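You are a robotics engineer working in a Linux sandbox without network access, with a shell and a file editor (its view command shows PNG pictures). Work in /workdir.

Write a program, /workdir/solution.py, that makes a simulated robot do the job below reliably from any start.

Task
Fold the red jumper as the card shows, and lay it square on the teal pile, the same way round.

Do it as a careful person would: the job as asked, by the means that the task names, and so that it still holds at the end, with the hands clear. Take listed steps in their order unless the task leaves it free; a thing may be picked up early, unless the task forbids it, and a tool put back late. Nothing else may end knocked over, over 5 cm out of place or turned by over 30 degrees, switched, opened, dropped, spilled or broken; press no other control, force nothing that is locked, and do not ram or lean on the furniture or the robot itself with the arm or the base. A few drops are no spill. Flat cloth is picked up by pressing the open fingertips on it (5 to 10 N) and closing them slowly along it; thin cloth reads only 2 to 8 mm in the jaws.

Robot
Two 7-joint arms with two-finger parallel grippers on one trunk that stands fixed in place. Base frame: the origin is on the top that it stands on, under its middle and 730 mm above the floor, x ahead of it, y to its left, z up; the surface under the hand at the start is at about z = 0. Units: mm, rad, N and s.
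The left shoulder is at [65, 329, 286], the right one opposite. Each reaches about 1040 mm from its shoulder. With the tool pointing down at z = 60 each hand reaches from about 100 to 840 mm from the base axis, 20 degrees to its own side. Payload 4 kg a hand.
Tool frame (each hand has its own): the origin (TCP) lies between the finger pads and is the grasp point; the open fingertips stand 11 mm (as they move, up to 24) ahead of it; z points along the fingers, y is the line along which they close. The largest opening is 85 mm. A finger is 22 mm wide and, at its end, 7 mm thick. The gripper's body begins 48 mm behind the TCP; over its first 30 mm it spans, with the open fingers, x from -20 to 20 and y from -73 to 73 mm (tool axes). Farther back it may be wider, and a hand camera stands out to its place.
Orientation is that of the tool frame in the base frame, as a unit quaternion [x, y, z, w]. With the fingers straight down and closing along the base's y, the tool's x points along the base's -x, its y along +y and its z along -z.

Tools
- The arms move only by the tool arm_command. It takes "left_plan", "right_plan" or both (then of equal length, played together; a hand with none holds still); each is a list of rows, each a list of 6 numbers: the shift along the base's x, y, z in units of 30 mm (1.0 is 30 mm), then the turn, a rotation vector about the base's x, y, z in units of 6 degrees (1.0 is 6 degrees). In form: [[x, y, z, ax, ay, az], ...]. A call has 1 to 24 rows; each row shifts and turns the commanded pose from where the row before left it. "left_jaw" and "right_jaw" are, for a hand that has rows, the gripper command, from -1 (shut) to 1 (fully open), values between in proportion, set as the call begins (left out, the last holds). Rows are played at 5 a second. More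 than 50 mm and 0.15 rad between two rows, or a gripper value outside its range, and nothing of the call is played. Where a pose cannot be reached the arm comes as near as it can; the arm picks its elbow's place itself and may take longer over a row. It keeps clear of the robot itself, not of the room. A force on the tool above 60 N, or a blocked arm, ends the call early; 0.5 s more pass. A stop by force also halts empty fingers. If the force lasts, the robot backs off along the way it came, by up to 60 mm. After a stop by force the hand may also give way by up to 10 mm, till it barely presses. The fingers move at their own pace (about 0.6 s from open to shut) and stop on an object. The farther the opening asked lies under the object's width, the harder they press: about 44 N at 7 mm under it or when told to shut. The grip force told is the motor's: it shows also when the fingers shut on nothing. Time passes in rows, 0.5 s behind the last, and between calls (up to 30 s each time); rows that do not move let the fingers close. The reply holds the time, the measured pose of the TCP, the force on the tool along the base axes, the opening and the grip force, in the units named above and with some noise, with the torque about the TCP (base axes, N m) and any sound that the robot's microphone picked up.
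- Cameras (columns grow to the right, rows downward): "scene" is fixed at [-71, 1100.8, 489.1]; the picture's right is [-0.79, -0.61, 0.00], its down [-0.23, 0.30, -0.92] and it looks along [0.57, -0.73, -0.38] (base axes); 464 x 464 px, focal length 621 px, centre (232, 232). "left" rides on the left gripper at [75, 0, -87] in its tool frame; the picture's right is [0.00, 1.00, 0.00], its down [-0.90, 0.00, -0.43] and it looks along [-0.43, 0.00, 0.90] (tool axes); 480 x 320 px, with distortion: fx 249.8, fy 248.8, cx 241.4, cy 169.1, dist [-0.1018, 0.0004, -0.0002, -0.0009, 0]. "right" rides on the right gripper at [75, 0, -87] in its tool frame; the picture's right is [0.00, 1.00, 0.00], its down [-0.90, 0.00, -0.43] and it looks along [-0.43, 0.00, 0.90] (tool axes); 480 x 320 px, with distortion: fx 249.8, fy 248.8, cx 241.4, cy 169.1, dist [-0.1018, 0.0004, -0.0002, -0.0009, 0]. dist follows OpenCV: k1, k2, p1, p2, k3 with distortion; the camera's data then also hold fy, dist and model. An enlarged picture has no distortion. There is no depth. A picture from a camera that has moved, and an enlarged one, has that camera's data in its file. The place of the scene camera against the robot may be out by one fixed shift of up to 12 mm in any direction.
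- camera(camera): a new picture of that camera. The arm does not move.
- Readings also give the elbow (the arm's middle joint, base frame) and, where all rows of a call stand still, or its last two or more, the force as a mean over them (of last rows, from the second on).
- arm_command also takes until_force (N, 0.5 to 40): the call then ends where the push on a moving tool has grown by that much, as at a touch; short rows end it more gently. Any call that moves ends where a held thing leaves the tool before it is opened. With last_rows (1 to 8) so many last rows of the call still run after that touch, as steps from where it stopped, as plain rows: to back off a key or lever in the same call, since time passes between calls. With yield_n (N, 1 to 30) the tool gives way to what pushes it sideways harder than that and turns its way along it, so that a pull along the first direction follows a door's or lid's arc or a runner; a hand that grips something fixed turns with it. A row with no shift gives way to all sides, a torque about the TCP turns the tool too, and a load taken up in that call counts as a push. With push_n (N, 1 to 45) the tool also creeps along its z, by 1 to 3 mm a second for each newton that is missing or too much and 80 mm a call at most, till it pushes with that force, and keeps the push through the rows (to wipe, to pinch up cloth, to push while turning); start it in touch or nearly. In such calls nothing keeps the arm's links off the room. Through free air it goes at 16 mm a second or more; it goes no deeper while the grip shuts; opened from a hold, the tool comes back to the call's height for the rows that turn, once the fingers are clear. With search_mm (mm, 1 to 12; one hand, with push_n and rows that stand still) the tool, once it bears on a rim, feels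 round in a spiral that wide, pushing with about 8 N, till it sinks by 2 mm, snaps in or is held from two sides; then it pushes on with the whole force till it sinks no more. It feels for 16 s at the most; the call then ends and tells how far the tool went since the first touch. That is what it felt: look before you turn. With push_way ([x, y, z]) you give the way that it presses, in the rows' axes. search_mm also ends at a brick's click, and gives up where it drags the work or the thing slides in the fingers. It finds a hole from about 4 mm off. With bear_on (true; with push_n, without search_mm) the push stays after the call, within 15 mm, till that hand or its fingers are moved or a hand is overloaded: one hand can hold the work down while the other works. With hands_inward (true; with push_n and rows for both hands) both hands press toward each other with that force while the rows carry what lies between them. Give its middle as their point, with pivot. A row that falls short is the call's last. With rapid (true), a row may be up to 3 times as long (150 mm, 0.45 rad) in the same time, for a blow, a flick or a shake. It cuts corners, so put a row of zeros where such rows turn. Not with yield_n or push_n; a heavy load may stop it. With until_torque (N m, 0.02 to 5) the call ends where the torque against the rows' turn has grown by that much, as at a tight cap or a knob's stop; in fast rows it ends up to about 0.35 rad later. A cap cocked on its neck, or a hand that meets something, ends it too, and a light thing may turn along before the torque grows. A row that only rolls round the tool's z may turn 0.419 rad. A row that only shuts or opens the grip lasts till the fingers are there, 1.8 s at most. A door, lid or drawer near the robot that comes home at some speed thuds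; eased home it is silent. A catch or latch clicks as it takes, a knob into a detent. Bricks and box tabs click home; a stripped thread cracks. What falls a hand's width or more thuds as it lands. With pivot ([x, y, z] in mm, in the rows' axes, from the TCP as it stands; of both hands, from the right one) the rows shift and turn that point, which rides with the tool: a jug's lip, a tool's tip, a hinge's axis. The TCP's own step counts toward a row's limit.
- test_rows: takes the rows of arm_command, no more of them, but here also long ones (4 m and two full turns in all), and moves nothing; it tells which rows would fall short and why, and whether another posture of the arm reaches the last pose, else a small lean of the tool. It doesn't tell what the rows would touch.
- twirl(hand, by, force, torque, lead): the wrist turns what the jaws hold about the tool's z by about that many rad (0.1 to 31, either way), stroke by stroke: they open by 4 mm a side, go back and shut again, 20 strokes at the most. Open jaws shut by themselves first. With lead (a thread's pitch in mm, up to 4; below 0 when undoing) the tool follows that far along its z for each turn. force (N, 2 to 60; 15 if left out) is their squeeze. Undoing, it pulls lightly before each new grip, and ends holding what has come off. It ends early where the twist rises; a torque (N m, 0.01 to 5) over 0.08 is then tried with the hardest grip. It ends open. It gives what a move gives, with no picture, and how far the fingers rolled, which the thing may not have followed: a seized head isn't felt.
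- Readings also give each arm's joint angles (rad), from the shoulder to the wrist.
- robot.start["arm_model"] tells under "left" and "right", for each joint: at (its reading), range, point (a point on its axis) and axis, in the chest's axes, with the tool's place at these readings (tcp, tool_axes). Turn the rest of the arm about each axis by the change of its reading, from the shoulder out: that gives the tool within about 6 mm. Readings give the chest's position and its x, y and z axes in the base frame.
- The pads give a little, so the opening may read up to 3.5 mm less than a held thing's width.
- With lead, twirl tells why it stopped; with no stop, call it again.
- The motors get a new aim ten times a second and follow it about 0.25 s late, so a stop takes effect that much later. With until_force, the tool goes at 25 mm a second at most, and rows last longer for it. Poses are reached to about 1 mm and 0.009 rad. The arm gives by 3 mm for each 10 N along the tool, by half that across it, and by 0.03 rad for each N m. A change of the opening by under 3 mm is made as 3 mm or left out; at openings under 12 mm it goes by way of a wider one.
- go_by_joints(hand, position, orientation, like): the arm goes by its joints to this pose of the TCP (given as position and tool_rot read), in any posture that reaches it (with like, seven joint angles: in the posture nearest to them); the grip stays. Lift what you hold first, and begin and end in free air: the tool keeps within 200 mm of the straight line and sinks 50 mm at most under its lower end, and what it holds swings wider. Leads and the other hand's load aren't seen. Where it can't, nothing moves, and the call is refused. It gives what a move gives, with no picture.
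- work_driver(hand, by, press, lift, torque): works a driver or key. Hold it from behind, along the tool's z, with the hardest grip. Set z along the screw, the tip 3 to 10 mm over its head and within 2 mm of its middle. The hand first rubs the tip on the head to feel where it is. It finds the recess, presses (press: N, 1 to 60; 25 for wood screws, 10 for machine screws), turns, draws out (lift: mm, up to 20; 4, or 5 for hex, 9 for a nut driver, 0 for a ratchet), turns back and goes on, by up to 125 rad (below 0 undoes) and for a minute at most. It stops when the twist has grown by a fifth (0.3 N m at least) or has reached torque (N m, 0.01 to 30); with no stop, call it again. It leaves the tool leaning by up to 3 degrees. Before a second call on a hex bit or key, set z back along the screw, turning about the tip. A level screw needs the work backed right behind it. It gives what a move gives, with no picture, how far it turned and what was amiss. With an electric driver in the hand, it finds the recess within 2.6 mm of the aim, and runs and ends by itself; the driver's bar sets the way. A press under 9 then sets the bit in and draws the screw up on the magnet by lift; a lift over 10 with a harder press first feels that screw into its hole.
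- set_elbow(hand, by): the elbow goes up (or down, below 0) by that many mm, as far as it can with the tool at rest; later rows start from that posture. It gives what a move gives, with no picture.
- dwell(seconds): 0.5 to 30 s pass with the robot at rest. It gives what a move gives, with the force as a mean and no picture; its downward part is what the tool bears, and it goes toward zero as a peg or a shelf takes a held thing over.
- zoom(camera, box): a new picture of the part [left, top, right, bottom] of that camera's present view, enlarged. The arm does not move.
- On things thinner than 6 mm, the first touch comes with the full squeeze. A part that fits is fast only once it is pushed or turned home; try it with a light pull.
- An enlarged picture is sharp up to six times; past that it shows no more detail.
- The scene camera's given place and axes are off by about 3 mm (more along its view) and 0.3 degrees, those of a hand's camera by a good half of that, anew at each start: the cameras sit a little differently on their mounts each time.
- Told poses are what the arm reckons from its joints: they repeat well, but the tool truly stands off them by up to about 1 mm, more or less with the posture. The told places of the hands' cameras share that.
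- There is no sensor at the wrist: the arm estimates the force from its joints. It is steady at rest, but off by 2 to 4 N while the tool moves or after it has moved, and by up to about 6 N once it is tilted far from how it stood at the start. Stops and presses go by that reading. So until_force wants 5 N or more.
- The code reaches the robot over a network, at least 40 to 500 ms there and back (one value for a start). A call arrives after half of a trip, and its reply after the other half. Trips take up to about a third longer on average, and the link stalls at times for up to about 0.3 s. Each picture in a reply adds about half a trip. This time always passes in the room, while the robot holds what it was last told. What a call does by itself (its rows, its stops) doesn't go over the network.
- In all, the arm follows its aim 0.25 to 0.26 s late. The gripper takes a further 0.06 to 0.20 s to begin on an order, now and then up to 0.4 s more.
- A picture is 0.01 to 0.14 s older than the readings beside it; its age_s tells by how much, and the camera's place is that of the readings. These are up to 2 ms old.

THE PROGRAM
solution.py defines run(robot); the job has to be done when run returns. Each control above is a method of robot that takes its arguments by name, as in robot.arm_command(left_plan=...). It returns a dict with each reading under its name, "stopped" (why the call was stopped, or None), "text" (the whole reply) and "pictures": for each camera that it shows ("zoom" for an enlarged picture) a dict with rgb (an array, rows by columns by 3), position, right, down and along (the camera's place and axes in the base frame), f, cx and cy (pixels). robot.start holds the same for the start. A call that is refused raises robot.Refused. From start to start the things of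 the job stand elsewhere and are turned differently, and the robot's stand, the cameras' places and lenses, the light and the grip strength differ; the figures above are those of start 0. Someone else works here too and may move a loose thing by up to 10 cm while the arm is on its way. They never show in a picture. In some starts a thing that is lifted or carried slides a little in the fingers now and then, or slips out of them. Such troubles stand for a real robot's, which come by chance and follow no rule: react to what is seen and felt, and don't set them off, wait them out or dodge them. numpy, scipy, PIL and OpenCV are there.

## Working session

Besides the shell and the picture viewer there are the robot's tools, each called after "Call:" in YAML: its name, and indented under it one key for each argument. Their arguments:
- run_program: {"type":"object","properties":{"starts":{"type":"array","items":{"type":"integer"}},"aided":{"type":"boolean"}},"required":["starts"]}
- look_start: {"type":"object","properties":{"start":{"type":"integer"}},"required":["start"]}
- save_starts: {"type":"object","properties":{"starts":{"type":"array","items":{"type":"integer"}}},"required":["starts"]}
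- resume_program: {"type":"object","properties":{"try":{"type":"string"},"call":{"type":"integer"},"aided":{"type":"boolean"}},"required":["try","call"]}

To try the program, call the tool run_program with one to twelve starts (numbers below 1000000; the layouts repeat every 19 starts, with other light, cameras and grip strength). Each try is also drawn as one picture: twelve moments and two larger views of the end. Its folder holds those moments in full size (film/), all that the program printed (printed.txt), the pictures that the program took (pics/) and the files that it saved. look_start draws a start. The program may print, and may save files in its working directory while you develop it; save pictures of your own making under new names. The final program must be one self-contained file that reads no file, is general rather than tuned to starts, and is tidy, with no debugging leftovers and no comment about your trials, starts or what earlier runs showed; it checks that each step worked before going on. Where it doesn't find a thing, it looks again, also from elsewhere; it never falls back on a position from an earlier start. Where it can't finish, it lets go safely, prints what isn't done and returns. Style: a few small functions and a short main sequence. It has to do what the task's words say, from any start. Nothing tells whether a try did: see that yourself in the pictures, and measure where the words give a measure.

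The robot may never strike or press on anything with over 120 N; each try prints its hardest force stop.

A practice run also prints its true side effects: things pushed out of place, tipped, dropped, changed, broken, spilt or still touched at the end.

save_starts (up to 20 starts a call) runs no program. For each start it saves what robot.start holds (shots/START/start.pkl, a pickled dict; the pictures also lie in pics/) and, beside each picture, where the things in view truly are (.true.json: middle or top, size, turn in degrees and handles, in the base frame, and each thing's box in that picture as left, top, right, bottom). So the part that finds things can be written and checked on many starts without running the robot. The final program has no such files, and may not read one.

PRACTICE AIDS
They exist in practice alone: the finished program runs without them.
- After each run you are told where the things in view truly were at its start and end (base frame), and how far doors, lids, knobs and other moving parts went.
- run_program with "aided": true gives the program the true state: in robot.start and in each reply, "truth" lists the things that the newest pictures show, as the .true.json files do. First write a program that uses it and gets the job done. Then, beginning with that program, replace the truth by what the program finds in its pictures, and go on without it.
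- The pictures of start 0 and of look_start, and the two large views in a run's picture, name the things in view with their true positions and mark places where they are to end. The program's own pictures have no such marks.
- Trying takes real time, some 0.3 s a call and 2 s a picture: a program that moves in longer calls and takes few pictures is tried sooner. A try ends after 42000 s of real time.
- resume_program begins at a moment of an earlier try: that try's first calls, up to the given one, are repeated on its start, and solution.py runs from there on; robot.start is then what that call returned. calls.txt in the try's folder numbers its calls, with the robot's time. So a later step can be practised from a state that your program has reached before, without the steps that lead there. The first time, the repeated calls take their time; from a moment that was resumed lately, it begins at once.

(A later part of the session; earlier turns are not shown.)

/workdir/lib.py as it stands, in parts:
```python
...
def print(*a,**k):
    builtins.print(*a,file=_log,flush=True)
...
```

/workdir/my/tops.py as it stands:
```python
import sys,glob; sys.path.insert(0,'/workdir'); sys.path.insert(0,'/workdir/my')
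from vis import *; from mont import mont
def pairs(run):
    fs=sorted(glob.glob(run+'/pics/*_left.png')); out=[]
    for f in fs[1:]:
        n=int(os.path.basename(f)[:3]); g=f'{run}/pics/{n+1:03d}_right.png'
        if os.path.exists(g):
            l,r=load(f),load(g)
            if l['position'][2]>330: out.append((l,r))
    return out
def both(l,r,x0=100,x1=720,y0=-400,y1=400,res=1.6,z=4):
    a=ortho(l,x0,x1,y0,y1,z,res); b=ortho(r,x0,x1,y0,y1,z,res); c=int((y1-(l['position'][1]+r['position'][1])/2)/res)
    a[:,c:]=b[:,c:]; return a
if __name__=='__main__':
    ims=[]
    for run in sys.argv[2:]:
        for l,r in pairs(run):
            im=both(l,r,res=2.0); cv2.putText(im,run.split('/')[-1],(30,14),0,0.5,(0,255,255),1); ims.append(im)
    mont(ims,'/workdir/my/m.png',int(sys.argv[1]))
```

```bash
cd /workdir && cat my/stage.py my/final.py my/last.py my/dry.py my/mont.py; cat runs/015_start55/log.txt; ls runs/015_start55 runs/015_start55/pics | head -100
```

```text
"""stage.py cols prefix tag[:n]... : top views of all runs with the prefix"""
import sys,glob,re; sys.path.insert(0,'/workdir'); sys.path.insert(0,'/workdir/my')
from tops import *
def runs(prefix): return sorted(glob.glob(f'/workdir/runs/{prefix}*'),key=lambda r:(r.split('/')[-1][:3],int(r.split('start')[-1])))
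def tags(run): return [m for m in re.findall(r'^\[(\w+)\]',open(run+'/log.txt').read(),re.M) if m.startswith(('look','side','hemmed'))]
def pairs(run):
    fs=sorted(glob.glob(run+'/pics/*.png')); out=[]
    for f,g in zip(fs[3:],fs[4:]):
        if f.endswith('left.png') and g.endswith('right.png'):
            l,r=load(f),load(g)
            if l['position'][2]>330 and r['position'][2]>330: out.append((l,r))
    return out
if __name__=='__main__':
    ims=[]; box=eval(os.environ.get('BOX','(140,600,-250,250)')); res=float(os.environ.get('RES',1.5)); only=os.environ.get('ONLY','').split()
    for run in runs(sys.argv[2]):
        if only and run.split('start')[-1] not in only: continue
        ps=pairs(run); tg=tags(run); v=[l for l in open(run+'/log.txt') if l.startswith('variant')]
        for want in sys.argv[3:]:
            name,_,n=want.partition(':'); idx=[i for i,t in enumerate(tg) if t==name]
            if len(idx)<=int(n or 0) or idx[int(n or 0)]>=len(ps): continue
            im=both(*ps[idx[int(n or 0)]],*box,res=res); im=(255*(im/255.)**0.7).astype(np.uint8)
            cv2.putText(im,run.split('start')[-1]+' '+(v[0][8:-1] if v else ''),(30,14),0,0.45,(255,0,0),1); ims.append(im)
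    mont(ims,'/workdir/my/m.png',int(sys.argv[1]))
"""final.py cols prefix [starts] : last left picture, seen from above in the pile's frame"""
import sys,glob,os; sys.path.insert(0,'/workdir'); sys.path.insert(0,'/workdir/my')
from vis import *; from mont import mont
def view(f,c,a,z=80,res=float(os.environ.get('RES',0.7)),R=135):
    p=load(f); g=np.arange(R,-R,-res); U,V=np.meshgrid(g,g,indexing='ij'); ca,sa=np.cos(np.radians(a)),np.sin(np.radians(a))
    uv=project(p,np.dstack([c[0]+U*ca-V*sa,c[1]+U*sa+V*ca,U*0+z])).astype(np.float32)
    im=cv2.remap(p['rgb'],uv[...,0],uv[...,1],cv2.INTER_CUBIC)[...,::-1].copy(); im=(255*(im/255.)**0.75).astype(np.uint8)
    k=int((R-92)/res); n=len(g); cv2.rectangle(im,(k,k),(n-k,n-k),(0,255,255),1); return im
if __name__=='__main__':
    ims=[]
    for run in sorted(glob.glob(f'/workdir/runs/{sys.argv[2]}*'),key=lambda r:int(r.split('start')[-1])):
        s=run.split('start')[-1]
        if len(sys.argv)>3 and s not in sys.argv[3].split(): continue
        im=view(sorted(glob.glob(run+'/pics/*_left.png'))[-1],(329,684),-25); v=[l for l in open(run+'/log.txt') if l.startswith('variant')]
        cv2.putText(im,s+' '+(v[0][8:-1] if v else ''),(4,14),0,0.45,(255,0,0),1); ims.append(im)
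    mont(ims,'/workdir/my/m.png',int(sys.argv[1]))
"""last.py cols scale prefix starts spec... ; spec = cam:index (from the end)"""
import sys,glob; sys.path.insert(0,'/workdir'); sys.path.insert(0,'/workdir/my')
import cv2,numpy as np
from mont import mont
ims=[]; H=int(sys.argv[2])
for s in sys.argv[4].split():
    run=glob.glob(f'/workdir/runs/{sys.argv[3]}*_start{s}')[0]
    for spec in sys.argv[5:]:
        cam,i=spec.split(':'); fs=sorted(glob.glob(f'{run}/pics/*_{cam}.png')); im=cv2.imread(fs[int(i)])
        im=cv2.resize(im,(int(H*1.4),H),interpolation=cv2.INTER_AREA); im=(255*(im/255.)**0.7).astype(np.uint8); cv2.putText(im,s,(4,14),0,0.5,(255,0,0),1); ims.append(im)
mont(ims,'/workdir/my/m.png',int(sys.argv[1]))
"""dry run of solution.py against a fake robot with made-up silhouettes"""
import sys; sys.path.insert(0,'/workdir')
import numpy as np, pickle, lib, lib2
from scipy.spatial.transform import Rotation as Rot
def ik(h,p,R):
    S=lib2.shoulder(h); w=p-310*R.apply([0,0,1]); d=min(np.linalg.norm(w-S),734.9); n=(w-S)/np.linalg.norm(w-S)
    al=(421**2-314**2+d*d)/(2*d); up=np.array([0,0,1.])-n[2]*n; up/=np.linalg.norm(up); E=S+al*n+np.sqrt(max(421**2-al*al,0))*up
    f=(w-E)/np.linalg.norm(w-E); side=np.cross(up,n); z=R.apply([0,0,1]); j6=np.arccos(f@z); ax=np.cross(f,z); ax/=np.linalg.norm(ax)
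    j5=np.arctan2(np.cross(side,ax)@f,side@ax); x0=np.cross(ax,z)*-1; x=R.apply([1,0,0]); j7=np.arctan2(np.cross(x0,x)@z,x0@x)
    return w,E,np.linalg.norm(w-S),j5,j6,j7
class Fake:
    def __init__(s):
        s.start=pickle.load(open('/workdir/shots/17/start.pkl','rb')); s.start['truth']=[dict(name='red jumper',centre=[502.,233,24],own_corners=[[504,330,5],[601,158,3]],neck=[0,0,0])]; s.st=dict(s.start); s.n=0
    def out(s): s.st['stopped']=None; return dict(s.st)
    def fix(s,h,hd=None):
        p=np.array(s.st[h+'_position']); R=Rot.from_quat(s.st[h+'_tool_rot']); w,E,d,j5,j6,j7=ik(h,p,R); s.st[h+'_joint angles']=np.round([0,0,0,0,j5,j6,j7],2).tolist()
        if d>733 or d<250 or abs(j7)>2.8 or j6>2 or j6<0.15 or abs(j5)>2.6: print('KIN',h,p.round(),w.round(),round(d),np.round([j5,j6,j7],2))
        return w
    def go_by_joints(s,hand,position,orientation,like): s.st[hand+'_position']=position; s.st[hand+'_tool_rot']=orientation; s.fix(hand); return s.out()
    def arm_command(s,**a):
        n=len(a.get('left_plan',a.get('right_plan'))); assert n<=24; s.n+=n
        for i in range(n):
            for h in lib.HANDS:
                if h+'_plan' in a:
                    r=np.array(a[h+'_plan'][i]); assert np.linalg.norm(r[:3])*30<=50 and np.radians(np.linalg.norm(r[3:])*6)<=0.15,r
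                    s.st[h+'_position']=s.st[h+'_position']+r[:3]*30; s.st[h+'_tool_rot']=(Rot.from_rotvec(r[3:]*6,degrees=True)*Rot.from_quat(s.st[h+'_tool_rot'])).as_quat()
            w=[s.fix(h) for h in lib.HANDS]
            if np.linalg.norm(w[0]-w[1])<150: print('WRISTS',np.round(w))
        return s.out()
    def camera(s,camera): return s.start
import solution as S
def box(x0,x1,w): g=np.mgrid[x0:x1:2,-w:w+1:2].reshape(2,-1).T; return g.astype(float)
sl=lambda k:np.vstack([box(310+t*115-20,310+t*115+20,20)+[0,k*(148+150*t)] for t in np.linspace(0,1,9)])
tr=lambda k:np.vstack([box(370+t*130-20,370+t*130+20,20)+[0,k*(60+150*t)] for t in np.linspace(0,1,9)])
V=int(sys.argv[1]); tag=[0]; L=S.look; cnt={}
def look(b,t,**k): tag[0]=t; cnt[t]=cnt.get(t,0)+1; return L(b,t,**k)
def halves(*a,**k):
    t=tag[0]; hung=np.vstack([box(250,605,128),box(280,550,185)])
    if t=='side': return np.vstack([box(250,605,87),box(250,605,80)-[0,50],box(280,550,80)-[0,95]]) if cnt[t]==1 else np.vstack([box(250,605,87)]+([tr(1),tr(-1)] if V%3==2 else []))
    return {'look1':box(235,400,128),'look2':np.vstack([box(290,560,140),sl(1),sl(-1)]),'look3':hung,'lookT':box(250,605,87) if 'side' in cnt else hung,'hemmed':box(250,437,87)}[t]
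S.look=look; S.halves=halves; S.START=17+19*V
Fake.zoom=lambda s,camera,box:{'pictures':{'zoom':0}}
f=Fake(); S.run(f); print('rows',f.n)
import sys, cv2, numpy as np
def mont(files, out, cols=3, scale=1.0, label=True):
    ims=[cv2.imread(f) if isinstance(f,str) else f for f in files]
    ims=[cv2.resize(i,None,fx=scale,fy=scale,interpolation=cv2.INTER_CUBIC if scale>1 else cv2.INTER_AREA) for i in ims]
    h=max(i.shape[0] for i in ims); w=max(i.shape[1] for i in ims)
    rows=(len(ims)+cols-1)//cols
    M=np.zeros((rows*h,cols*w,3),np.uint8)
    for k,i in enumerate(ims):
        r,c=divmod(k,cols)
        M[r*h:r*h+i.shape[0],c*w:c*w+i.shape[1]]=i
        if label and isinstance(files[k],str):
            p=files[k].split('/')
            cv2.putText(M,(p[1]+' ' if len(p)>2 else '')+p[-1][:-4],(c*w+4,r*h+14),0,0.45,(0,255,255),1,cv2.LINE_AA)
    cv2.imwrite(out,M)
if __name__=='__main__':
    mont(sys.argv[4:],sys.argv[1],int(sys.argv[2]),float(sys.argv[3]))
    truth centre=[502, 233, 24] own_corners=[[504, 330, 5], [601, 158, 3], [532, 193, 9], [449, 221, 3]] neck=[565, 265, 1] top_z=88 0.2
variant tuck grasp 0 shake 0
[down] t=17.3 real=38 l:[505, 318, 4, 89, 0, 0] F[0.6, 0.2, 8.1] w30.4 r:[592, 165, 4, -37, 0, 0] F[-0.2, -0.7, 5.5] w30.0
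[shut] t=19.2 real=94 l:[505, 318, 4, 89, 0, 0] F[0.1, 0.3, 9.6] w3.4 r:[592, 165, 4, -37, 0, 0] F[-1.0, -1.0, 6.5] w5.3
    truth centre=[504, 233, 23] own_corners=[[510, 334, 5], [600, 161, 10], [532, 193, 9], [449, 221, 3]] neck=[565, 264, 2] top_z=87 0.19
[up] t=23.2 real=203 l:[329, 334, 326, 90, 0, 0] F[0.3, 1.1, -1.3] w3.4 r:[329, -336, 326, -90, 0, 0] F[-0.6, 0.9, -1.6] w4.9
[laid] t=26.7 real=300 l:[491, 285, 16, 90, 0, 0] F[1.2, 0.5, 0.4] w3.4 r:[490, -284, 15, -90, 0, 0] F[-1.2, -0.4, 0.7] w4.9
[open] t=28.0 real=329 l:[490, 285, 16, 90, 0, 0] F[0.9, 0.5, 0.5] w40.3 r:[490, -285, 15, -90, 0, 0] F[-1.1, -0.4, 0.7] w39.9
[look1] t=31.6 real=350 l:[341, 130, 380, 90, 0, 6] F[0.2, 2.1, 0.8] w40.3 r:[340, -129, 381, -90, 0, -6] F[-0.7, -0.9, 0.4] w39.9
    tidy left [1.211, 0.129, 0.616, 1.433, 0.01, 1.665, -2.166] -> [0.689, 0.127, -0.005, 1.415, 0.08, 1.67, -2.258]
    truth centre=[377, -8, 7] own_corners=[[496, 303, 11], [495, -295, 8], [317, -166, 2], [318, 140, 1]] neck=[321, -16, 2] top_z=44 0.6
hem {'left': array([216., 118.]), 'right': array([ 226., -126.])}
[down] t=39.4 real=363 l:[227, 102, 1, 90, 0, 0] F[0.9, 1.1, 5.3] w36.9 r:[236, -109, 1, -90, 0, 0] F[1.4, -0.4, 9.8] w36.5
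[shut] t=41.3 real=396 l:[227, 101, 2, 90, 0, 0] F[2.5, 0.8, 8.2] w2.3 r:[238, -108, 2, -90, 0, 0] F[1.2, 0.4, 8.8] w4.2
    truth centre=[372, -8, 8] own_corners=[[496, 303, 12], [495, -295, 8], [314, -166, 2], [314, 141, 1]] neck=[314, -16, 2] top_z=45 0.58
[flipped] t=44.4 real=447 l:[531, 107, 23, 90, 0, 0] F[1.1, 0.0, -0.9] w2.3 r:[530, -107, 22, -90, 0, 0] F[-0.9, -0.4, 0.2] w4.2
[open] t=45.7 real=462 l:[530, 107, 22, 90, 0, 0] F[0.9, -0.1, -0.2] w36.5 r:[529, -108, 22, -90, 0, 0] F[-1.3, -0.6, -0.3] w36.1
[look2] t=49.1 real=471 l:[390, 129, 380, 90, 0, 6] F[1.9, 0.8, -0.4] w40.3 r:[391, -130, 380, -90, 0, -6] F[-1.1, -0.1, 0.2] w39.9
    truth centre=[428, -8, 7] own_corners=[[496, 303, 12], [495, -295, 8], [314, -166, 2], [314, 141, 1]] neck=[314, -17, 2] top_z=45 0.71
top 298.3 vc -6.5
[down] t=55.4 real=482 l:[315, 125, 2, 0, 0, 0] F[-0.7, 0.0, 12.2] w28.9 r:[320, -138, 2, 0, 0, 0] F[-0.3, -0.3, 4.2] w28.1
[shut] t=61.0 real=579 l:[316, 124, 2, 0, 0, 0] F[1.5, -1.0, 9.3] w2.7 r:[321, -138, 2, 0, 0, 0] F[-0.8, 0.6, 6.9] w2.7
    truth centre=[426, -8, 7] own_corners=[[495, 304, 11], [494, -290, 8], [313, -152, 1], [321, 127, 0]] neck=[308, -16, 2] top_z=44 0.69
[laid] t=71.0 real=727 l:[315, 132, 11, 0, -25, -8] F[1.1, 0.7, 0.7] w2.3 r:[315, -133, 10, 0, -25, 8] F[1.4, 1.3, 0.9] w2.7
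[open] t=72.3 real=744 l:[315, 132, 11, 0, -25, -8] F[1.0, 1.0, 0.6] w28.5 r:[315, -133, 10, 0, -25, 8] F[1.4, 1.2, 1.2] w27.7
[look3] t=76.9 real=755 l:[420, 130, 380, 90, 0, 6] F[1.1, 0.3, -0.1] w40.3 r:[420, -129, 380, -90, 0, -6] F[-0.4, -0.6, 0.5] w39.5
    tidy left [0.216, 0.323, -0.545, 1.21, 0.246, 1.717, -2.288] -> [0.578, 0.279, 0.007, 1.222, 0.087, 1.696, -2.133]
    truth centre=[454, -5, 6] own_corners=[[589, 167, 15], [598, -165, 10], [315, -161, 2], [317, 146, 1]] neck=[273, -8, 2] top_z=31 0.79
frame [258.   0.] -0.6734563680128546 55:158/-152 100:181/-169 160:187/-187 220:195/-190 280:188/-176 334.90169500333167:126/-164 ends -0 353
side 1 left e 159.39431132382867 r 43.394311323828674
side 1 right e 124.64097413549621 r 8.640974135496208
[down] t=89.1 real=767 l:[318, 151, 2, -1, -4, -6] F[0.5, 1.0, 1.7] w36.5 r:[591, 112, 1, -1, 0, -6] F[0.0, -0.2, 2.2] w35.7
[shut] t=90.4 real=786 l:[318, 132, 3, -1, -4, -6] F[1.3, 1.1, 0.6] w2.3 r:[593, 94, 2, -1, 0, -6] F[0.3, 2.4, 1.4] w3.0
[folded] t=92.4 real=816 l:[317, 46, 18, -1, -4, 25] F[1.7, 1.7, 0.2] w2.3 r:[592, 78, 12, 0, 0, 25] F[0.1, -0.1, 3.3] w3.0
[open] t=93.7 real=831 l:[317, 46, 18, -1, -4, 25] F[1.8, 1.5, 0.0] w26.2 r:[592, 79, 12, 0, 0, 25] F[0.5, -0.6, 2.1] w25.8
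[side] t=103.4 real=851 l:[420, 130, 379, 90, 0, 6] F[1.1, 0.7, 0.8] w40.3 r:[421, -130, 379, -90, 0, -6] F[-0.1, 0.0, -0.1] w39.9
    truth centre=[448, -15, 8] own_corners=[[534, 185, 5], [598, -165, 10], [314, -158, 2], [320, 43, 16]] neck=[272, -6, 2] top_z=40 0.7
edges 30:92/-93 55:95/-150 100:104/-168 160:155/-186 220:188/-190 280:137/-176 334.90169500333167:101/-164 ends -1 357
side -1 right e 154.00764391484415 r 38.00764391484415
side -1 left e 122.81255528112155 r 6.812555281121547
[down] t=113.5 real=862 l:[589, -119, 3, -1, 0, 6] F[1.4, 0.4, 2.9] w36.5 r:[314, -146, 2, 0, -4, 6] F[0.5, -1.4, 3.6] w36.1
[shut] t=115.3 real=890 l:[590, -101, 3, 0, 0, 6] F[0.9, -1.1, 5.4] w3.0 r:[315, -129, 3, -1, -4, 6] F[-0.5, -1.1, 1.9] w4.2
[folded] t=117.2 real=922 l:[590, -86, 9, -1, 0, -25] F[0.6, 0.2, 2.4] w2.7 r:[315, -52, 18, -1, -4, -25] F[-0.1, -0.4, -1.2] w4.2
[open] t=118.3 real=935 l:[590, -86, 10, -1, 0, -25] F[0.9, -0.3, 3.7] w25.5 r:[315, -53, 17, -1, -4, -25] F[-0.4, 0.0, -1.1] w25.5
[side] t=127.0 real=954 l:[420, 131, 380, 90, 0, 6] F[0.1, 0.6, 1.4] w39.9 r:[420, -130, 379, -90, 0, -6] F[-0.2, -0.5, -0.6] w39.9
    truth centre=[444, -2, 9] own_corners=[[534, 185, 5], [567, -160, 10], [311, -53, 20], [320, 42, 16]] neck=[272, -7, 2] top_z=40 0.6
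edges 30:90/-81 55:94/-84 100:104/-92 160:154/-140 220:188/-158 280:137/-156 334.90169500333167:102/-92 ends -1 357
cuff left [258.22852177 185.19209297] 27.43651776286568 260.8378830496831
cuff right [ 299.20446505 -143.87852709] -13.234253997932484 276.92811498670056
[down] t=132.9 real=963 l:[519, 182, 1, 27, 0, 0] F[0.4, 0.4, 1.5] w33.8 r:[556, -147, 2, -14, 0, 0] F[-0.1, -0.9, 3.8] w33.8
[shut] t=134.7 real=986 l:[520, 181, 2, 27, 0, 0] F[1.3, 0.3, 4.9] w3.4 r:[556, -147, 2, -14, 0, 0] F[-1.8, -0.9, 6.6] w4.2
    truth centre=[444, -1, 9] own_corners=[[533, 187, 13], [573, -153, 6], [311, -54, 20], [320, 42, 16]] neck=[272, -7, 2] top_z=40 0.58
[tucked] t=138.1 real=1043 l:[576, 43, 14, 0, 0, -14] F[3.7, 15.3, -0.8] w3.4 r:[589, -37, 16, -1, 0, 13] F[-5.4, -16.3, 4.7] w4.2
[open] t=139.3 real=1060 l:[576, 43, 14, 0, -1, -14] F[2.9, 17.2, 0.1] w25.1 r:[590, -39, 15, -1, 0, 14] F[-2.9, -17.3, 2.7] w25.5
[lookT] t=143.8 real=1073 l:[414, 118, 381, 89, -2, 6] F[1.0, 0.0, -0.3] w39.9 r:[418, -119, 380, -90, -2, -6] F[0.4, -0.7, 0.7] w40.3
    truth centre=[458, -2, 11] own_corners=[[591, 43, 22], [607, -40, 11], [322, -68, 21], [323, 44, 20]] neck=[272, -7, 2] top_z=41 0.45
edges 30:90/-81 55:93/-84 100:93/-76 160:97/-83 220:97/-88 280:100/-87 334.90169500333167:103/-98 ends -1 359
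[down] t=149.6 real=1083 l:[602, 63, 4, 89, -6, -10] F[0.2, 0.9, 1.1] w36.1 r:[607, -60, 3, -91, -6, 10] F[-0.3, -0.8, 0.9] w36.5
[shut] t=150.8 real=1105 l:[582, 62, 5, 89, -6, -10] F[0.6, 0.5, 4.2] w4.6 r:[588, -61, 4, -90, -6, 10] F[2.5, -1.0, 2.2] w2.3
    truth centre=[455, -2, 11] own_corners=[[583, 41, 17], [596, -34, 12], [322, -68, 21], [323, 43, 19]] neck=[272, -7, 2] top_z=41 0.42
[hem] t=154.9 real=1184 l:[305, 68, 24, 90, 19, -7] F[1.5, 0.4, 1.7] w4.2 r:[304, -57, 26, -91, 21, 9] F[0.5, -0.4, 2.2] w2.3
[open] t=156.1 real=1207 l:[305, 68, 24, 90, 19, -7] F[1.6, 0.5, 1.7] w28.1 r:[305, -57, 26, -91, 21, 9] F[0.4, -0.3, 2.2] w28.5
[hemmed] t=159.9 real=1224 l:[379, 130, 380, 90, 0, 6] F[0.6, 0.9, 0.1] w39.9 r:[380, -129, 380, -90, 0, -6] F[-1.4, -0.3, 1.2] w40.3
    tidy left [1.244, 0.236, 0.827, 1.347, -0.079, 1.681, -1.998] -> [0.646, 0.201, 0.019, 1.326, 0.082, 1.681, -2.187]
    tidy right [1.23, 0.237, 0.812, 1.344, -0.077, 1.682, -2.005] -> [0.682, 0.204, 0.066, 1.325, 0.073, 1.682, -2.18]
    truth centre=[381, -1, 19] own_corners=[[432, -11, 32], [437, 12, 22], [315, -54, 16], [321, 40, 8]] neck=[270, -8, 2] top_z=52 0.23
package 40:99/-88 80:96/-97 120:98/-87 160:101/-87 ends -1 188
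[down] t=175.6 real=1246 l:[291, 62, 2, 89, 4, -8] F[2.0, 0.5, 8.4] w53.6 r:[302, -63, 4, 90, 4, 20] F[0.2, -2.5, 10.0] w53.6
[shut] t=177.4 real=1303 l:[312, 60, 6, 90, 3, -8] F[-0.3, 1.1, 27.3] w7.6 r:[323, -63, 8, 89, 4, 20] F[-4.1, 0.0, 27.2] w8.7
     left [0.693, 0.586, -0.087, 2.264, -0.106, 0.154, -2.218] [241.9, 186.1, 636.0]
     right [0.237, 0.665, -0.443, 2.374, -0.15, -0.094, 1.147] [312.0, -274.9, 619.2]
[lifted] t=179.9 real=1376 l:[419, 65, 230, 89, -1, -8] F[1.1, -1.5, -0.2] w6.1 r:[419, -68, 231, 89, 0, 20] F[1.6, 0.3, 0.4] w7.6
    truth centre=[433, -6, 161] own_corners=[[460, -19, 120], [447, 2, 106], [422, -58, 236], [422, 41, 221]] neck=[403, -9, 226] top_z=258 0.1
[over] t=186.6 real=1549 l:[268, 784, 208, 65, -3, -7] F[0.1, -1.2, 1.2] w6.1 r:[214, 668, 210, 65, -5, 66] F[2.0, 1.3, 2.4] w7.2
     left [-0.97, 0.623, 0.314, 1.257, -0.166, 1.424, 0.138] [195.2, 537.0, 626.1]
     right [1.215, 1.347, -0.611, 0.435, 0.044, 0.325, 0.094] [209.0, 52.0, 382.0]
[placed] t=189.8 real=1633 l:[384, 730, 73, 67, -32, 6] F[-0.2, -0.4, 1.5] w6.1 r:[327, 612, 71, 59, -9, 66] F[0.4, 1.6, 4.7] w7.6
     left [-0.435, 1.023, 0.445, 1.124, 0.075, 1.408, -0.45] [384.0, 487.0, 503.1]
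     right [0.956, 1.602, -1.018, 0.461, -0.054, 0.36, 0.569] [309.0, 8.9, 278.1]
    truth centre=[304, 691, 70] own_corners=[[274, 690, 57], [265, 718, 62], [336, 616, 77], [366, 711, 65]] neck=[340, 669, 82] top_z=106 0.19
[open] t=191.3 real=1671 l:[383, 730, 73, 67, -32, 6] F[0.9, 1.7, 0.4] w36.1 r:[328, 611, 71, 59, -9, 66] F[0.9, -1.1, 5.1] w36.5
[end] t=198.1 real=1714 l:[329, 651, 330, 90, 0, 11] F[1.7, 0.6, 0.1] w36.1 r:[380, 100, 201, 60, 0, 20] F[0.8, -0.2, 1.5] w36.5
    truth centre=[305, 690, 69] own_corners=[[275, 689, 57], [264, 717, 60], [350, 622, 64], [364, 712, 66]] neck=[353, 671, 80] top_z=105 0.22
runs/015_start55:
calls.txt
film
film.png
log.txt
pics
printed.txt
solution.py

runs/015_start55/pics:
000_left.json
000_left.png
000_right.json
000_right.png
000_scene.json
000_scene.png
015_left.json
015_left.png
016_right.json
016_right.png
025_left.json
025_left.png
026_right.json
026_right.png
040_left.json
040_left.png
041_right.json
041_right.png
056_left.json
056_left.png
057_right.json
057_right.png
071_left.json
071_left.png
072_right.json
072_right.png
082_left.json
082_left.png
083_right.json
083_right.png
096_left.json
096_left.png
097_right.json
097_right.png
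108_scene.json
108_scene.png
110_scene.json
110_scene.png
115_left.json
115_left.png
116_scene.json
116_scene.png
117_zoom.json
117_zoom.png
```

View /workdir/start0/pics/000_scene.png

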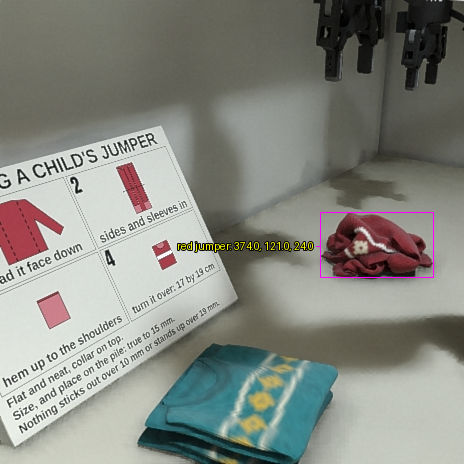

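```bash
cd /workdir && BOX="(190,670,-340,340)" RES=1.7 python3 my/stage.py 4 015 look2 && cp my/m.png my/m1.png && BOX="(190,670,-260,260)" RES=1.3 python3 my/stage.py 4 015 look3 && cp my/m.png my/m2.png
```

```text
(no output)
```

View /workdir/my/m1.png

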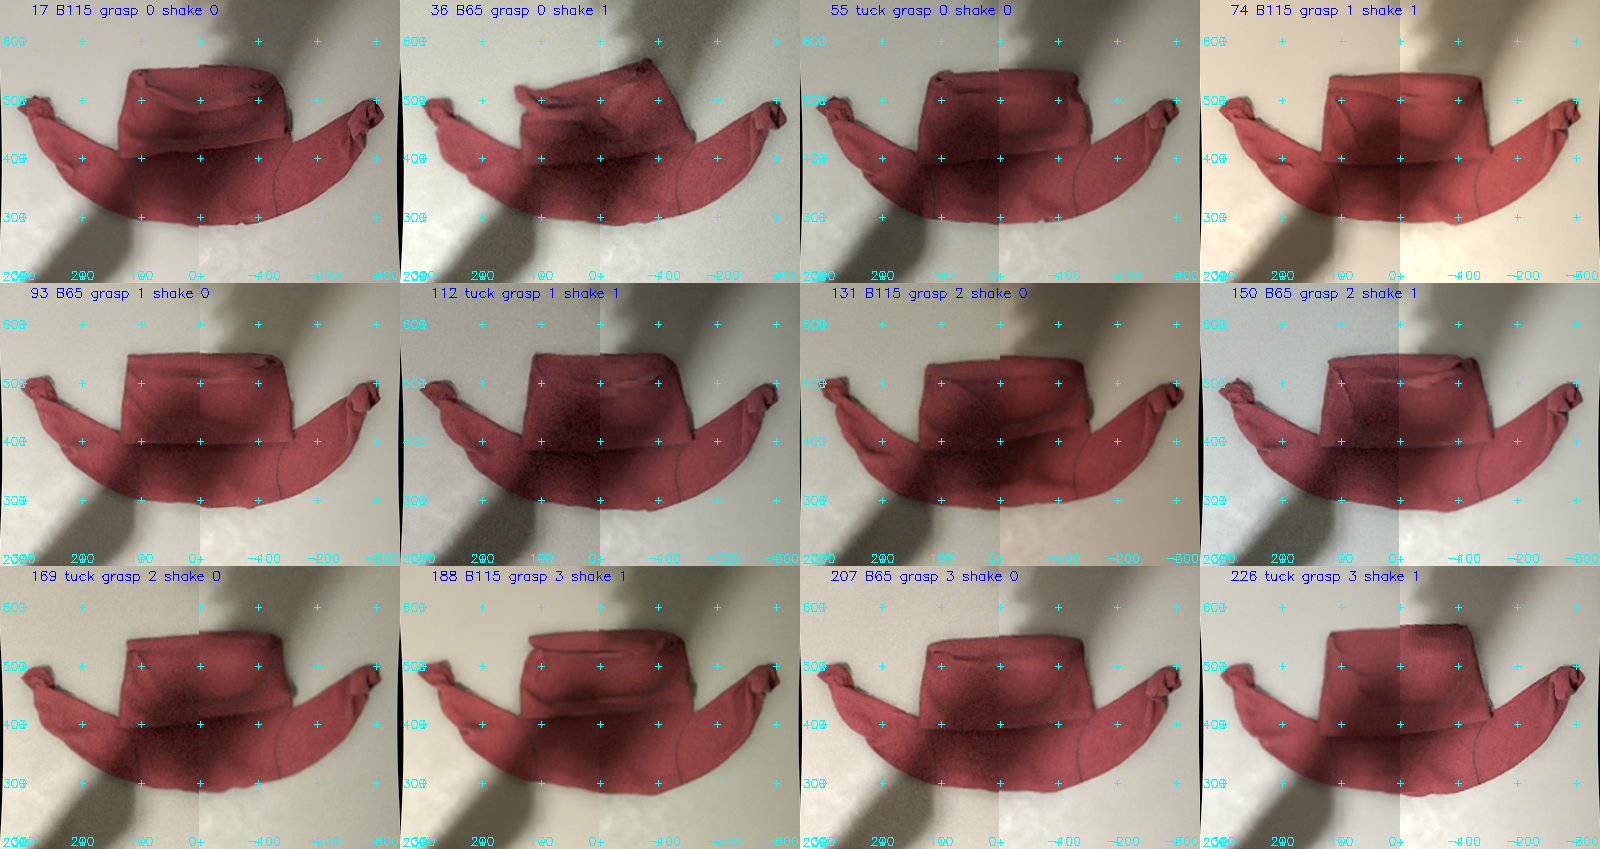

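View /workdir/my/m2.png

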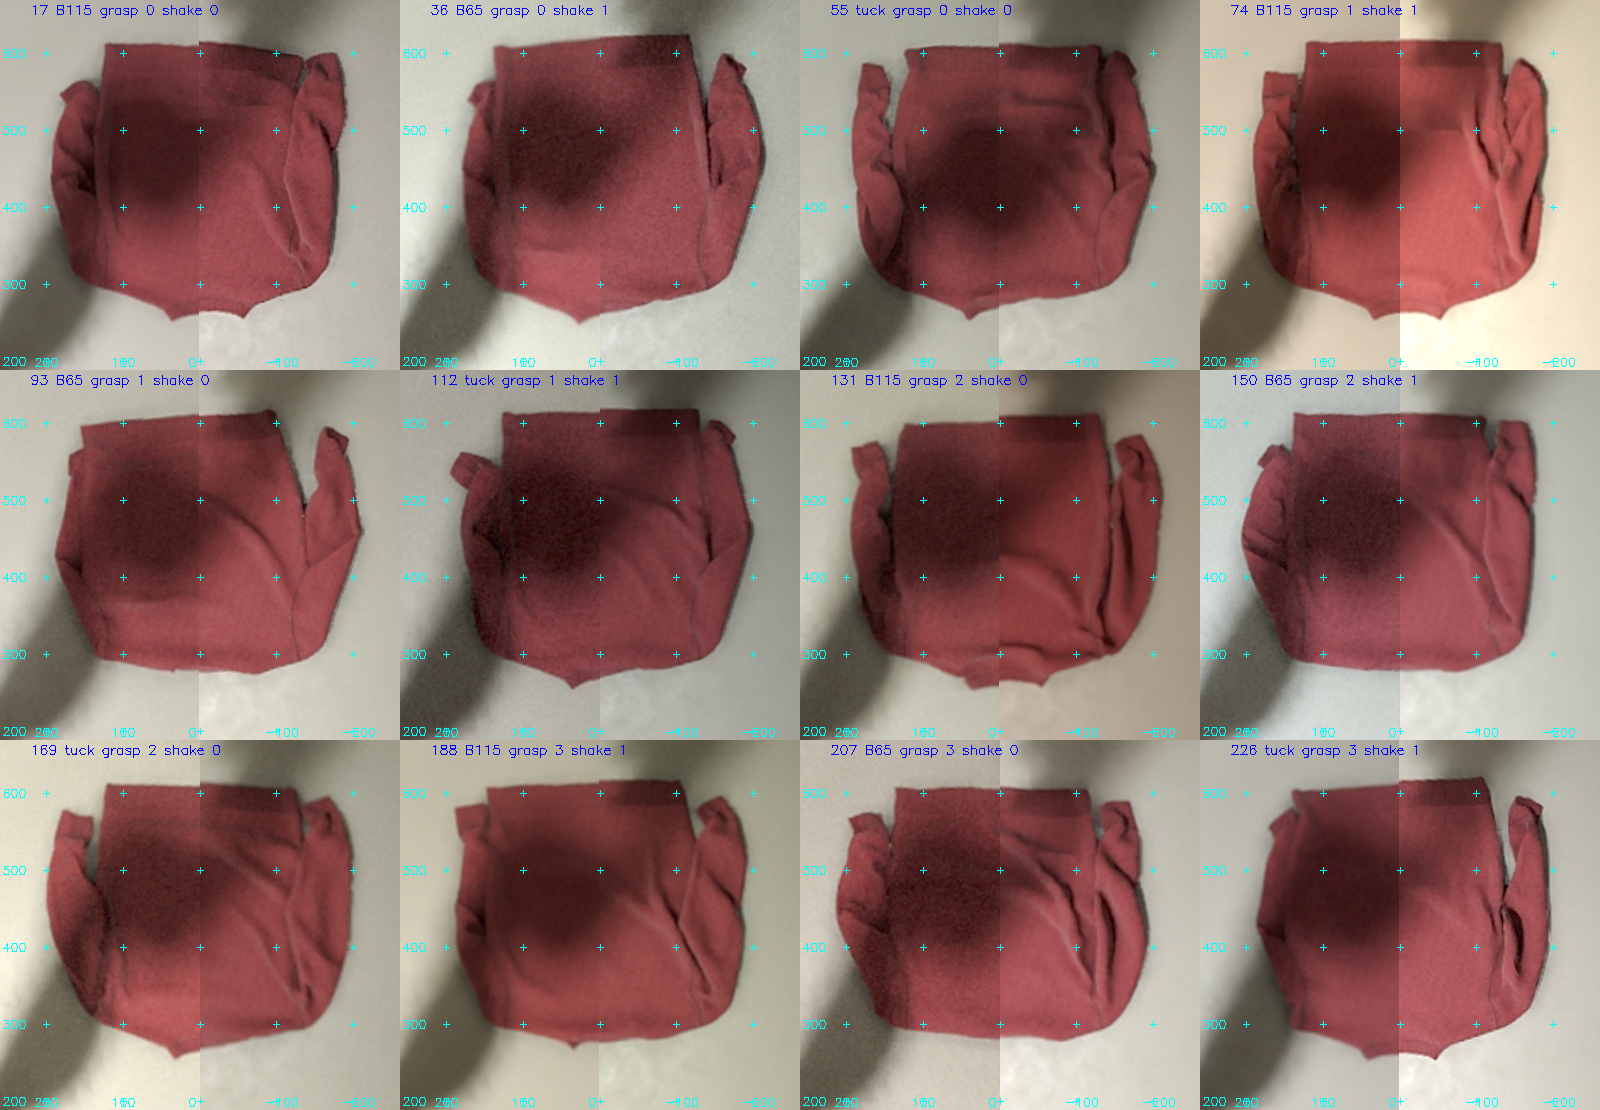

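```bash
cd /workdir && python3 - <<'E'
import glob,re
for run in sorted(glob.glob('runs/01[2-5]*'),key=lambda r:(r[5:8],int(r.split('start')[-1]))):
    tag='';out=[];v=''
    for l in open(run+'/log.txt'):
        if l.startswith('variant'): v=l.strip()[8:]
        m=re.match(r'\[(\w+)\]',l)
        if m: tag=m.group(1)
        m=re.search(r'top_z=(\d+) ([\d.]+)',l)
        if m and tag.startswith(('look','side','hemmed','end')): out.append(f'{tag}:{m.group(1)}/{m.group(2)}')
    print(run[5:],v[:28],' '.join(out))
E
ls runs/008_start17/pics | head -40; cat shots/17/pics/000_scene.true.json 2>/dev/null | head -c 1500
```

```text
012_start17 A sync 0 big 0 shoulder 135 look1:44/0.61 look2:44/0.86 look3:24/0.85 side:33/0.75
012_start36 B sync 0 big 0 shoulder 115 look1:42/0.61 look2:41/0.88 look3:27/0.8 look3b:27/0.75 side:44/0.62
012_start55 D sync 0 big 0 shoulder 95 look1:40/0.6 look2:39/0.86 look3:26/0.68 side:35/0.54
012_start74 A sync 1 big 0 shoulder 115 look1:34/0.61 look2:35/0.88 look3:21/0.78 side:37/0.55
012_start93 B sync 1 big 0 shoulder 95 look1:47/0.6 look2:46/0.86 look3:29/0.7 look3b:29/0.69 side:36/0.51
012_start112 D sync 1 big 0 shoulder 135 look1:44/0.62 look2:41/0.87 look3:26/0.84 side:39/0.62 side:38/0.53 hemmed:51/0.34 end:102/0.27
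012_start131 A sync 0 big 1 shoulder 95 look1:46/0.61 look2:44/0.87 look3:27/0.78 side:26/0.62 side:26/0.59
012_start150 B sync 0 big 1 shoulder 135 look1:41/0.6 look2:40/0.86 look3:26/0.81 look3b:26/0.78 side:46/0.53
012_start169 D sync 0 big 1 shoulder 115 look1:45/0.62 look2:44/0.87 look3:22/0.78 side:30/0.58
012_start188 A sync 1 big 1 shoulder 135 look1:46/0.6 look2:46/0.86 look3:24/0.87 side:33/0.64
012_start207 B sync 1 big 1 shoulder 115 look1:44/0.61 look2:44/0.87 look3:33/0.78 look3b:33/0.72 side:37/0.56
012_start226 D sync 1 big 1 shoulder 95 look1:42/0.61 look2:40/0.88 look3:29/0.7 side:41/0.57
013_start17 tw 0 grasp 0 along 1 lean 35 look1:45/0.54 look2:45/0.84 look3:38/0.56 side:38/0.55
013_start36 tw 1 grasp 0 along 0 lean 5 look1:33/0.48 look2:35/0.64 look3:51/0.45
013_start55 tw -1 grasp 0 along 0 lean 3 look1:31/0.49 look2:44/0.43 look3:53/0.28
013_start74 tw 0 grasp 1 along 0 lean 5 look1:41/0.56 look2:40/0.78 look3:43/0.54
013_start93 tw 1 grasp 1 along 0 lean 35 look1:32/0.46 look2:32/0.38 look3:49/0.27
013_start112 tw -1 grasp 1 along 1 lean 5 look1:31/0.49 look2:47/0.48 look3:51/0.33
013_start131 tw 0 grasp 2 along 0 lean 35 look1:41/0.54 look2:40/0.79 look3:42/0.52 side:42/0.51
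013_start150 tw 1 grasp 2 along 1 lean 5 look1:32/0.48 look2:36/0.4 look3:46/0.27
013_start169 tw -1 grasp 2 along 0 lean 3 look1:30/0.48 look2:38/0.42 look3:48/0.29
013_start188 tw 0 grasp 3 along 1 lean 5 look1:47/0.53 look2:47/0.77 look3:41/0.52
013_start207 tw 1 grasp 3 along 0 lean 35 look1:33/0.47 look2:37/0.44 look3:45/0.31
013_start226 tw -1 grasp 3 along 0 lean 5 look1:31/0.48
014_start17 s 136 wide 0 grasp 0 lean 35 look1:43/0.55 look2:43/0.77 look3:32/0.84 side:38/0.69 side:38/0.6 lookT:40/0.48 hemmed:52/0.25 end:101/0.26
014_start36 s 148 wide 0 grasp 0 lean 10 look1:43/0.54 look2:43/0.79 look3:29/0.87 side:36/0.72 side:36/0.62 lookT:46/0.5 hemmed:43/0.26 end:103/0.26
014_start55 s 136 wide 1 grasp 0 lean 50 look1:45/0.53 look2:45/0.81 look3:21/0.83 side:33/0.67 side:34/0.57 lookT:40/0.47 hemmed:48/0.26 end:109/0.21
014_start74 s 148 wide 1 grasp 1 lean 35 look1:42/0.55 look2:42/0.79 look3:25/0.88 side:38/0.69 side:38/0.57 lookT:42/0.45 hemmed:48/0.23 end:106/0.19
014_start93 s 136 wide 0 grasp 1 lean 10 look1:43/0.54 look2:43/0.78 look3:27/0.82 side:31/0.73 side:38/0.63 lookT:38/0.57 hemmed:49/0.34 end:100/0.28
014_start112 s 148 wide 0 grasp 1 lean 50 look1:46/0.55 look2:46/0.78 look3:29/0.89 side:30/0.74 side:31/0.63 lookT:39/0.5 hemmed:45/0.26 end:113/0.24
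014_start131 s 136 wide 1 grasp 2 lean 35 look1:46/0.55 look2:46/0.71 look3:22/0.81 side:36/0.62 side:36/0.46 lookT:36/0.41 hemmed:57/0.23 end:95/0.26
014_start150 s 148 wide 1 grasp 2 lean 10 look1:42/0.55 look2:42/0.72 look3:30/0.87 side:42/0.66 side:42/0.55 lookT:38/0.45 hemmed:46/0.24 end:104/0.25
014_start169 s 136 wide 0 grasp 2 lean 50 look1:36/0.56 look2:36/0.72 look3:33/0.83 side:33/0.61 side:33/0.6 lookT:37/0.55 hemmed:48/0.34 end:96/0.27
014_start188 s 148 wide 0 grasp 3 lean 35 look1:45/0.55 look2:46/0.72 look3:26/0.88 side:38/0.72 side:46/0.58 lookT:42/0.44 hemmed:47/0.27 end:101/0.24
014_start207 s 136 wide 1 grasp 3 lean 10 look1:43/0.55 look2:43/0.71 look3:28/0.74 side:35/0.7 side:40/0.53 lookT:40/0.52 hemmed:57/0.28 end:108/0.29
014_start226 s 148 wide 1 grasp 3 lean 50 look1:38/0.56 look2:38/0.73 look3:31/0.86 side:35/0.72 side:35/0.61 lookT:48/0.5 hemmed:52/0.25 end:105/0.23
015_start17 B115 grasp 0 shake 0 look1:43/0.61 look2:44/0.73 look3:29/0.78 lookT:31/0.73 side:36/0.68 side:45/0.53 lookT:45/0.48 hemmed:52/0.26 end:116/0.2
015_start36 B65 grasp 0 shake 1 look1:46/0.61 look2:46/0.7 look3:27/0.81 lookT:31/0.71 side:36/0.63 side:36/0.62 lookT:42/0.47 hemmed:55/0.24 end:106/0.23
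015_start55 tuck grasp 0 shake 0 look1:44/0.6 look2:45/0.71 look3:31/0.79 side:40/0.7 side:40/0.6 lookT:41/0.45 hemmed:52/0.23 end:105/0.22
015_start74 B115 grasp 1 shake 1 look1:42/0.61 look2:42/0.7 look3:42/0.81 lookT:36/0.77 side:35/0.68 side:35/0.54 lookT:43/0.47 hemmed:52/0.26 end:106/0.26
015_start93 B65 grasp 1 shake 0 look1:46/0.6 look2:45/0.71 look3:26/0.76 lookT:32/0.69 side:35/0.62 side:37/0.48 lookT:37/0.43 hemmed:54/0.23 end:104/0.22
015_start112 tuck grasp 1 shake 1 look1:44/0.6 look2:44/0.7 look3:33/0.79 side:34/0.7 side:34/0.6
015_start131 B115 grasp 2 shake 0 look1:47/0.6 look2:46/0.7 look3:31/0.81 lookT:31/0.75 side:43/0.62 side:42/0.6 lookT:40/0.52 hemmed:63/0.3
015_start150 B65 grasp 2 shake 1 look1:42/0.6 look2:42/0.71 look3:26/0.77 lookT:33/0.65 side:36/0.57 side:38/0.46 lookT:36/0.44 hemmed:52/0.25 end:97/0.25
015_start169 tuck grasp 2 shake 0 look1:42/0.61 look2:43/0.73 look3:30/0.81 side:38/0.71 side:38/0.59 lookT:38/0.47 hemmed:47/0.26 end:112/0.27
015_start188 B115 grasp 3 shake 1 look1:48/0.6 look2:47/0.74 look3:31/0.78 lookT:30/0.76 side:44/0.62 side:44/0.49 lookT:44/0.45 hemmed:50/0.25
015_start207 B65 grasp 3 shake 0 look1:40/0.6 look2:40/0.71 look3:32/0.78 lookT:34/0.68 side:44/0.58 side:51/0.46 lookT:51/0.37 hemmed:62/0.25 end:96/0.26
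015_start226 tuck grasp 3 shake 1 look1:39/0.62 look2:38/0.76 look3:29/0.79 side:39/0.71 side:39/0.63 lookT:39/0.63 hemmed:46/0.38 end:89/0.33
000_left.json
000_left.png
000_right.json
000_right.png
000_scene.json
000_scene.png
012_scene.json
012_scene.png
014_scene.json
014_scene.png
019_left.json
019_left.png
020_right.json
020_right.png
021_scene.json
021_scene.png
026_left.json
026_left.png
027_right.json
027_right.png
029_scene.json
029_scene.png
034_left.json
034_left.png
035_right.json
035_right.png
036_scene.json
036_scene.png
041_left.json
041_left.png
042_right.json
042_right.png
044_scene.json
044_scene.png
047_scene.json
047_scene.png
052_left.json
052_left.png
053_right.json
053_right.png
{"time_s": 0.0, "things": [{"name": "red jumper", "centre": [502.0, 233.0, 24.0], "corners": [[413.0, 162.0, 2.0], [586.0, 138.0, 4.0], [570.0, 289.0, 2.0], [449.0, 296.0, 13.0]], "top_z": 88.0, "own_corners": [[504.0, 330.0, 5.0], [601.0, 158.0, 3.0], [532.0, 193.0, 9.0], [449.0, 221.0, 3.0]], "lies_open": 0.2, "neck": [565.0, 265.0, 1.0], "box": [243, 240, 330, 290]}, {"name": "folding card", "centre": [610.0, 620.0, 133.0], "size": [420.0, 193.0, 265.0], "yaw": -90.0, "tilt": 0, "foot_top_z": [0.0, 265.0], "box": [0, 165, 220, 372]}, {"name": "folded teal jumper", "centre": [329.0, 684.0, 38.0], "size": [184.0, 183.0, 26.0], "yaw": -115.0, "tilt": 0, "foot_top_z": [26.0, 51.0], "box": [95, 333, 230, 414]}, {"name": "folded teal jumper", "centre": [333.0, 688.0, 13.0], "size": [184.0, 183.0, 26.0], "yaw": -118.0, "tilt": 0, "foot_top_z": [-1.0, 27.0], "box": [95, 360, 223, 428]}]}
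```

```bash
cd /workdir && ONLY="17 36 55 74 93 112" BOX="(80,640,-350,350)" RES=1.35 python3 my/stage.py 3 012 look1 look2; sed -n 1,40p old/exp10.py
```

```text
import sys; sys.path.insert(0,'/workdir')
from lib2 import *
def look(b,tag,x=340):
    W={}
    for h in HANDS:
        p=b.pose(h); k=SIDE[h]; up=p.copy(); up[2]=max(p[2],100)
        W[h]=[up,P(np.clip(p[0],300,400),k*max(k*p[1],130),max(p[2],170),90*k),P(x,130*k,380,90*k,0,6*k)]
    b.move(**W,jaw=40); b.log(tag); b.tidy()
    pics=[b.pic('left'), b.pic('right')]; b.pic('scene'); return pics,b.truth()
def pinch(b,G,W=40,shift=None):
    b.move(**{h:[P(G[h][0],G[h][1],min(b.pose(h)[2],150),*G[h][3:]),G[h]+P(0,0,50)] for h in G},jaw=W)
    b.move(**G,step=25,far=732); b.log('down')
    if shift is None: b.hold(list(G),1,jaw=0)
    else: b.move(**{h:[G[h]+P(*shift,0),G[h]+P(*shift,1)] for h in G},jaw=0,step=12,far=732)
    b.log('shut'); b.truth()
def grip(xy,inward,heading,W,tilt=0,side=(0,0),z=0.):
    lean=tilt*unit(inward)+np.array(side)
    p=at(xy,z+(W/2+7)*np.sin(np.radians(abs(tilt)))+11*np.sin(np.radians(np.hypot(*side))),heading,lean)
    p[:3]+=(TIP-tip(W))*axis(p); return p
def release(b,hands,W=30):
    b.hold(hands,1,jaw=W); b.log('open')
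def hem_frame(pts,F):
    for _ in range(2):
        q=F.loc(pts); a,c=edge(q,0,1,-100,-40),edge(q,0,1,40,100); u=(a+c)/2
        l,r=edge(q,1,1,u-16,u-6),edge(q,1,-1,u-16,u-6)
        F=Frame(F.w(u-355,(l+r)/2),F.a+np.degrees(np.arctan2(a-c,140)))
    return F
def arc(src,dst,z1,rise,heading,lean0,lean1,n=6):
    out=[]
    for f in np.linspace(0,1,n+1)[1:]:
        c=(1-np.cos(np.pi*f))/2
        out.append(at(src+(dst-src)*c,z1*c+rise*np.sin(np.pi*f),heading,np.array(lean0)*(1-c)+np.array(lean1)*c))
    return out
def run(robot):
    b=Arms(robot); t=b.truth(); V=((START-17)//19)%12
    method='ABD'[V%3]; sync=(V//3)%2; big=V//6; s_sh=[135,115,95][(V+V//3)%3]; print('variant',method,'sync',sync,'big',big,'shoulder',s_sh)
    oc=np.array(t['own_corners']); c=np.array(t['centre'])
    b.joints('right',P(380,-100,200,0)); b.joints('left',P(400,300,200,0))
    G={}
    for h,q in zip(HANDS,oc[:2]):
```

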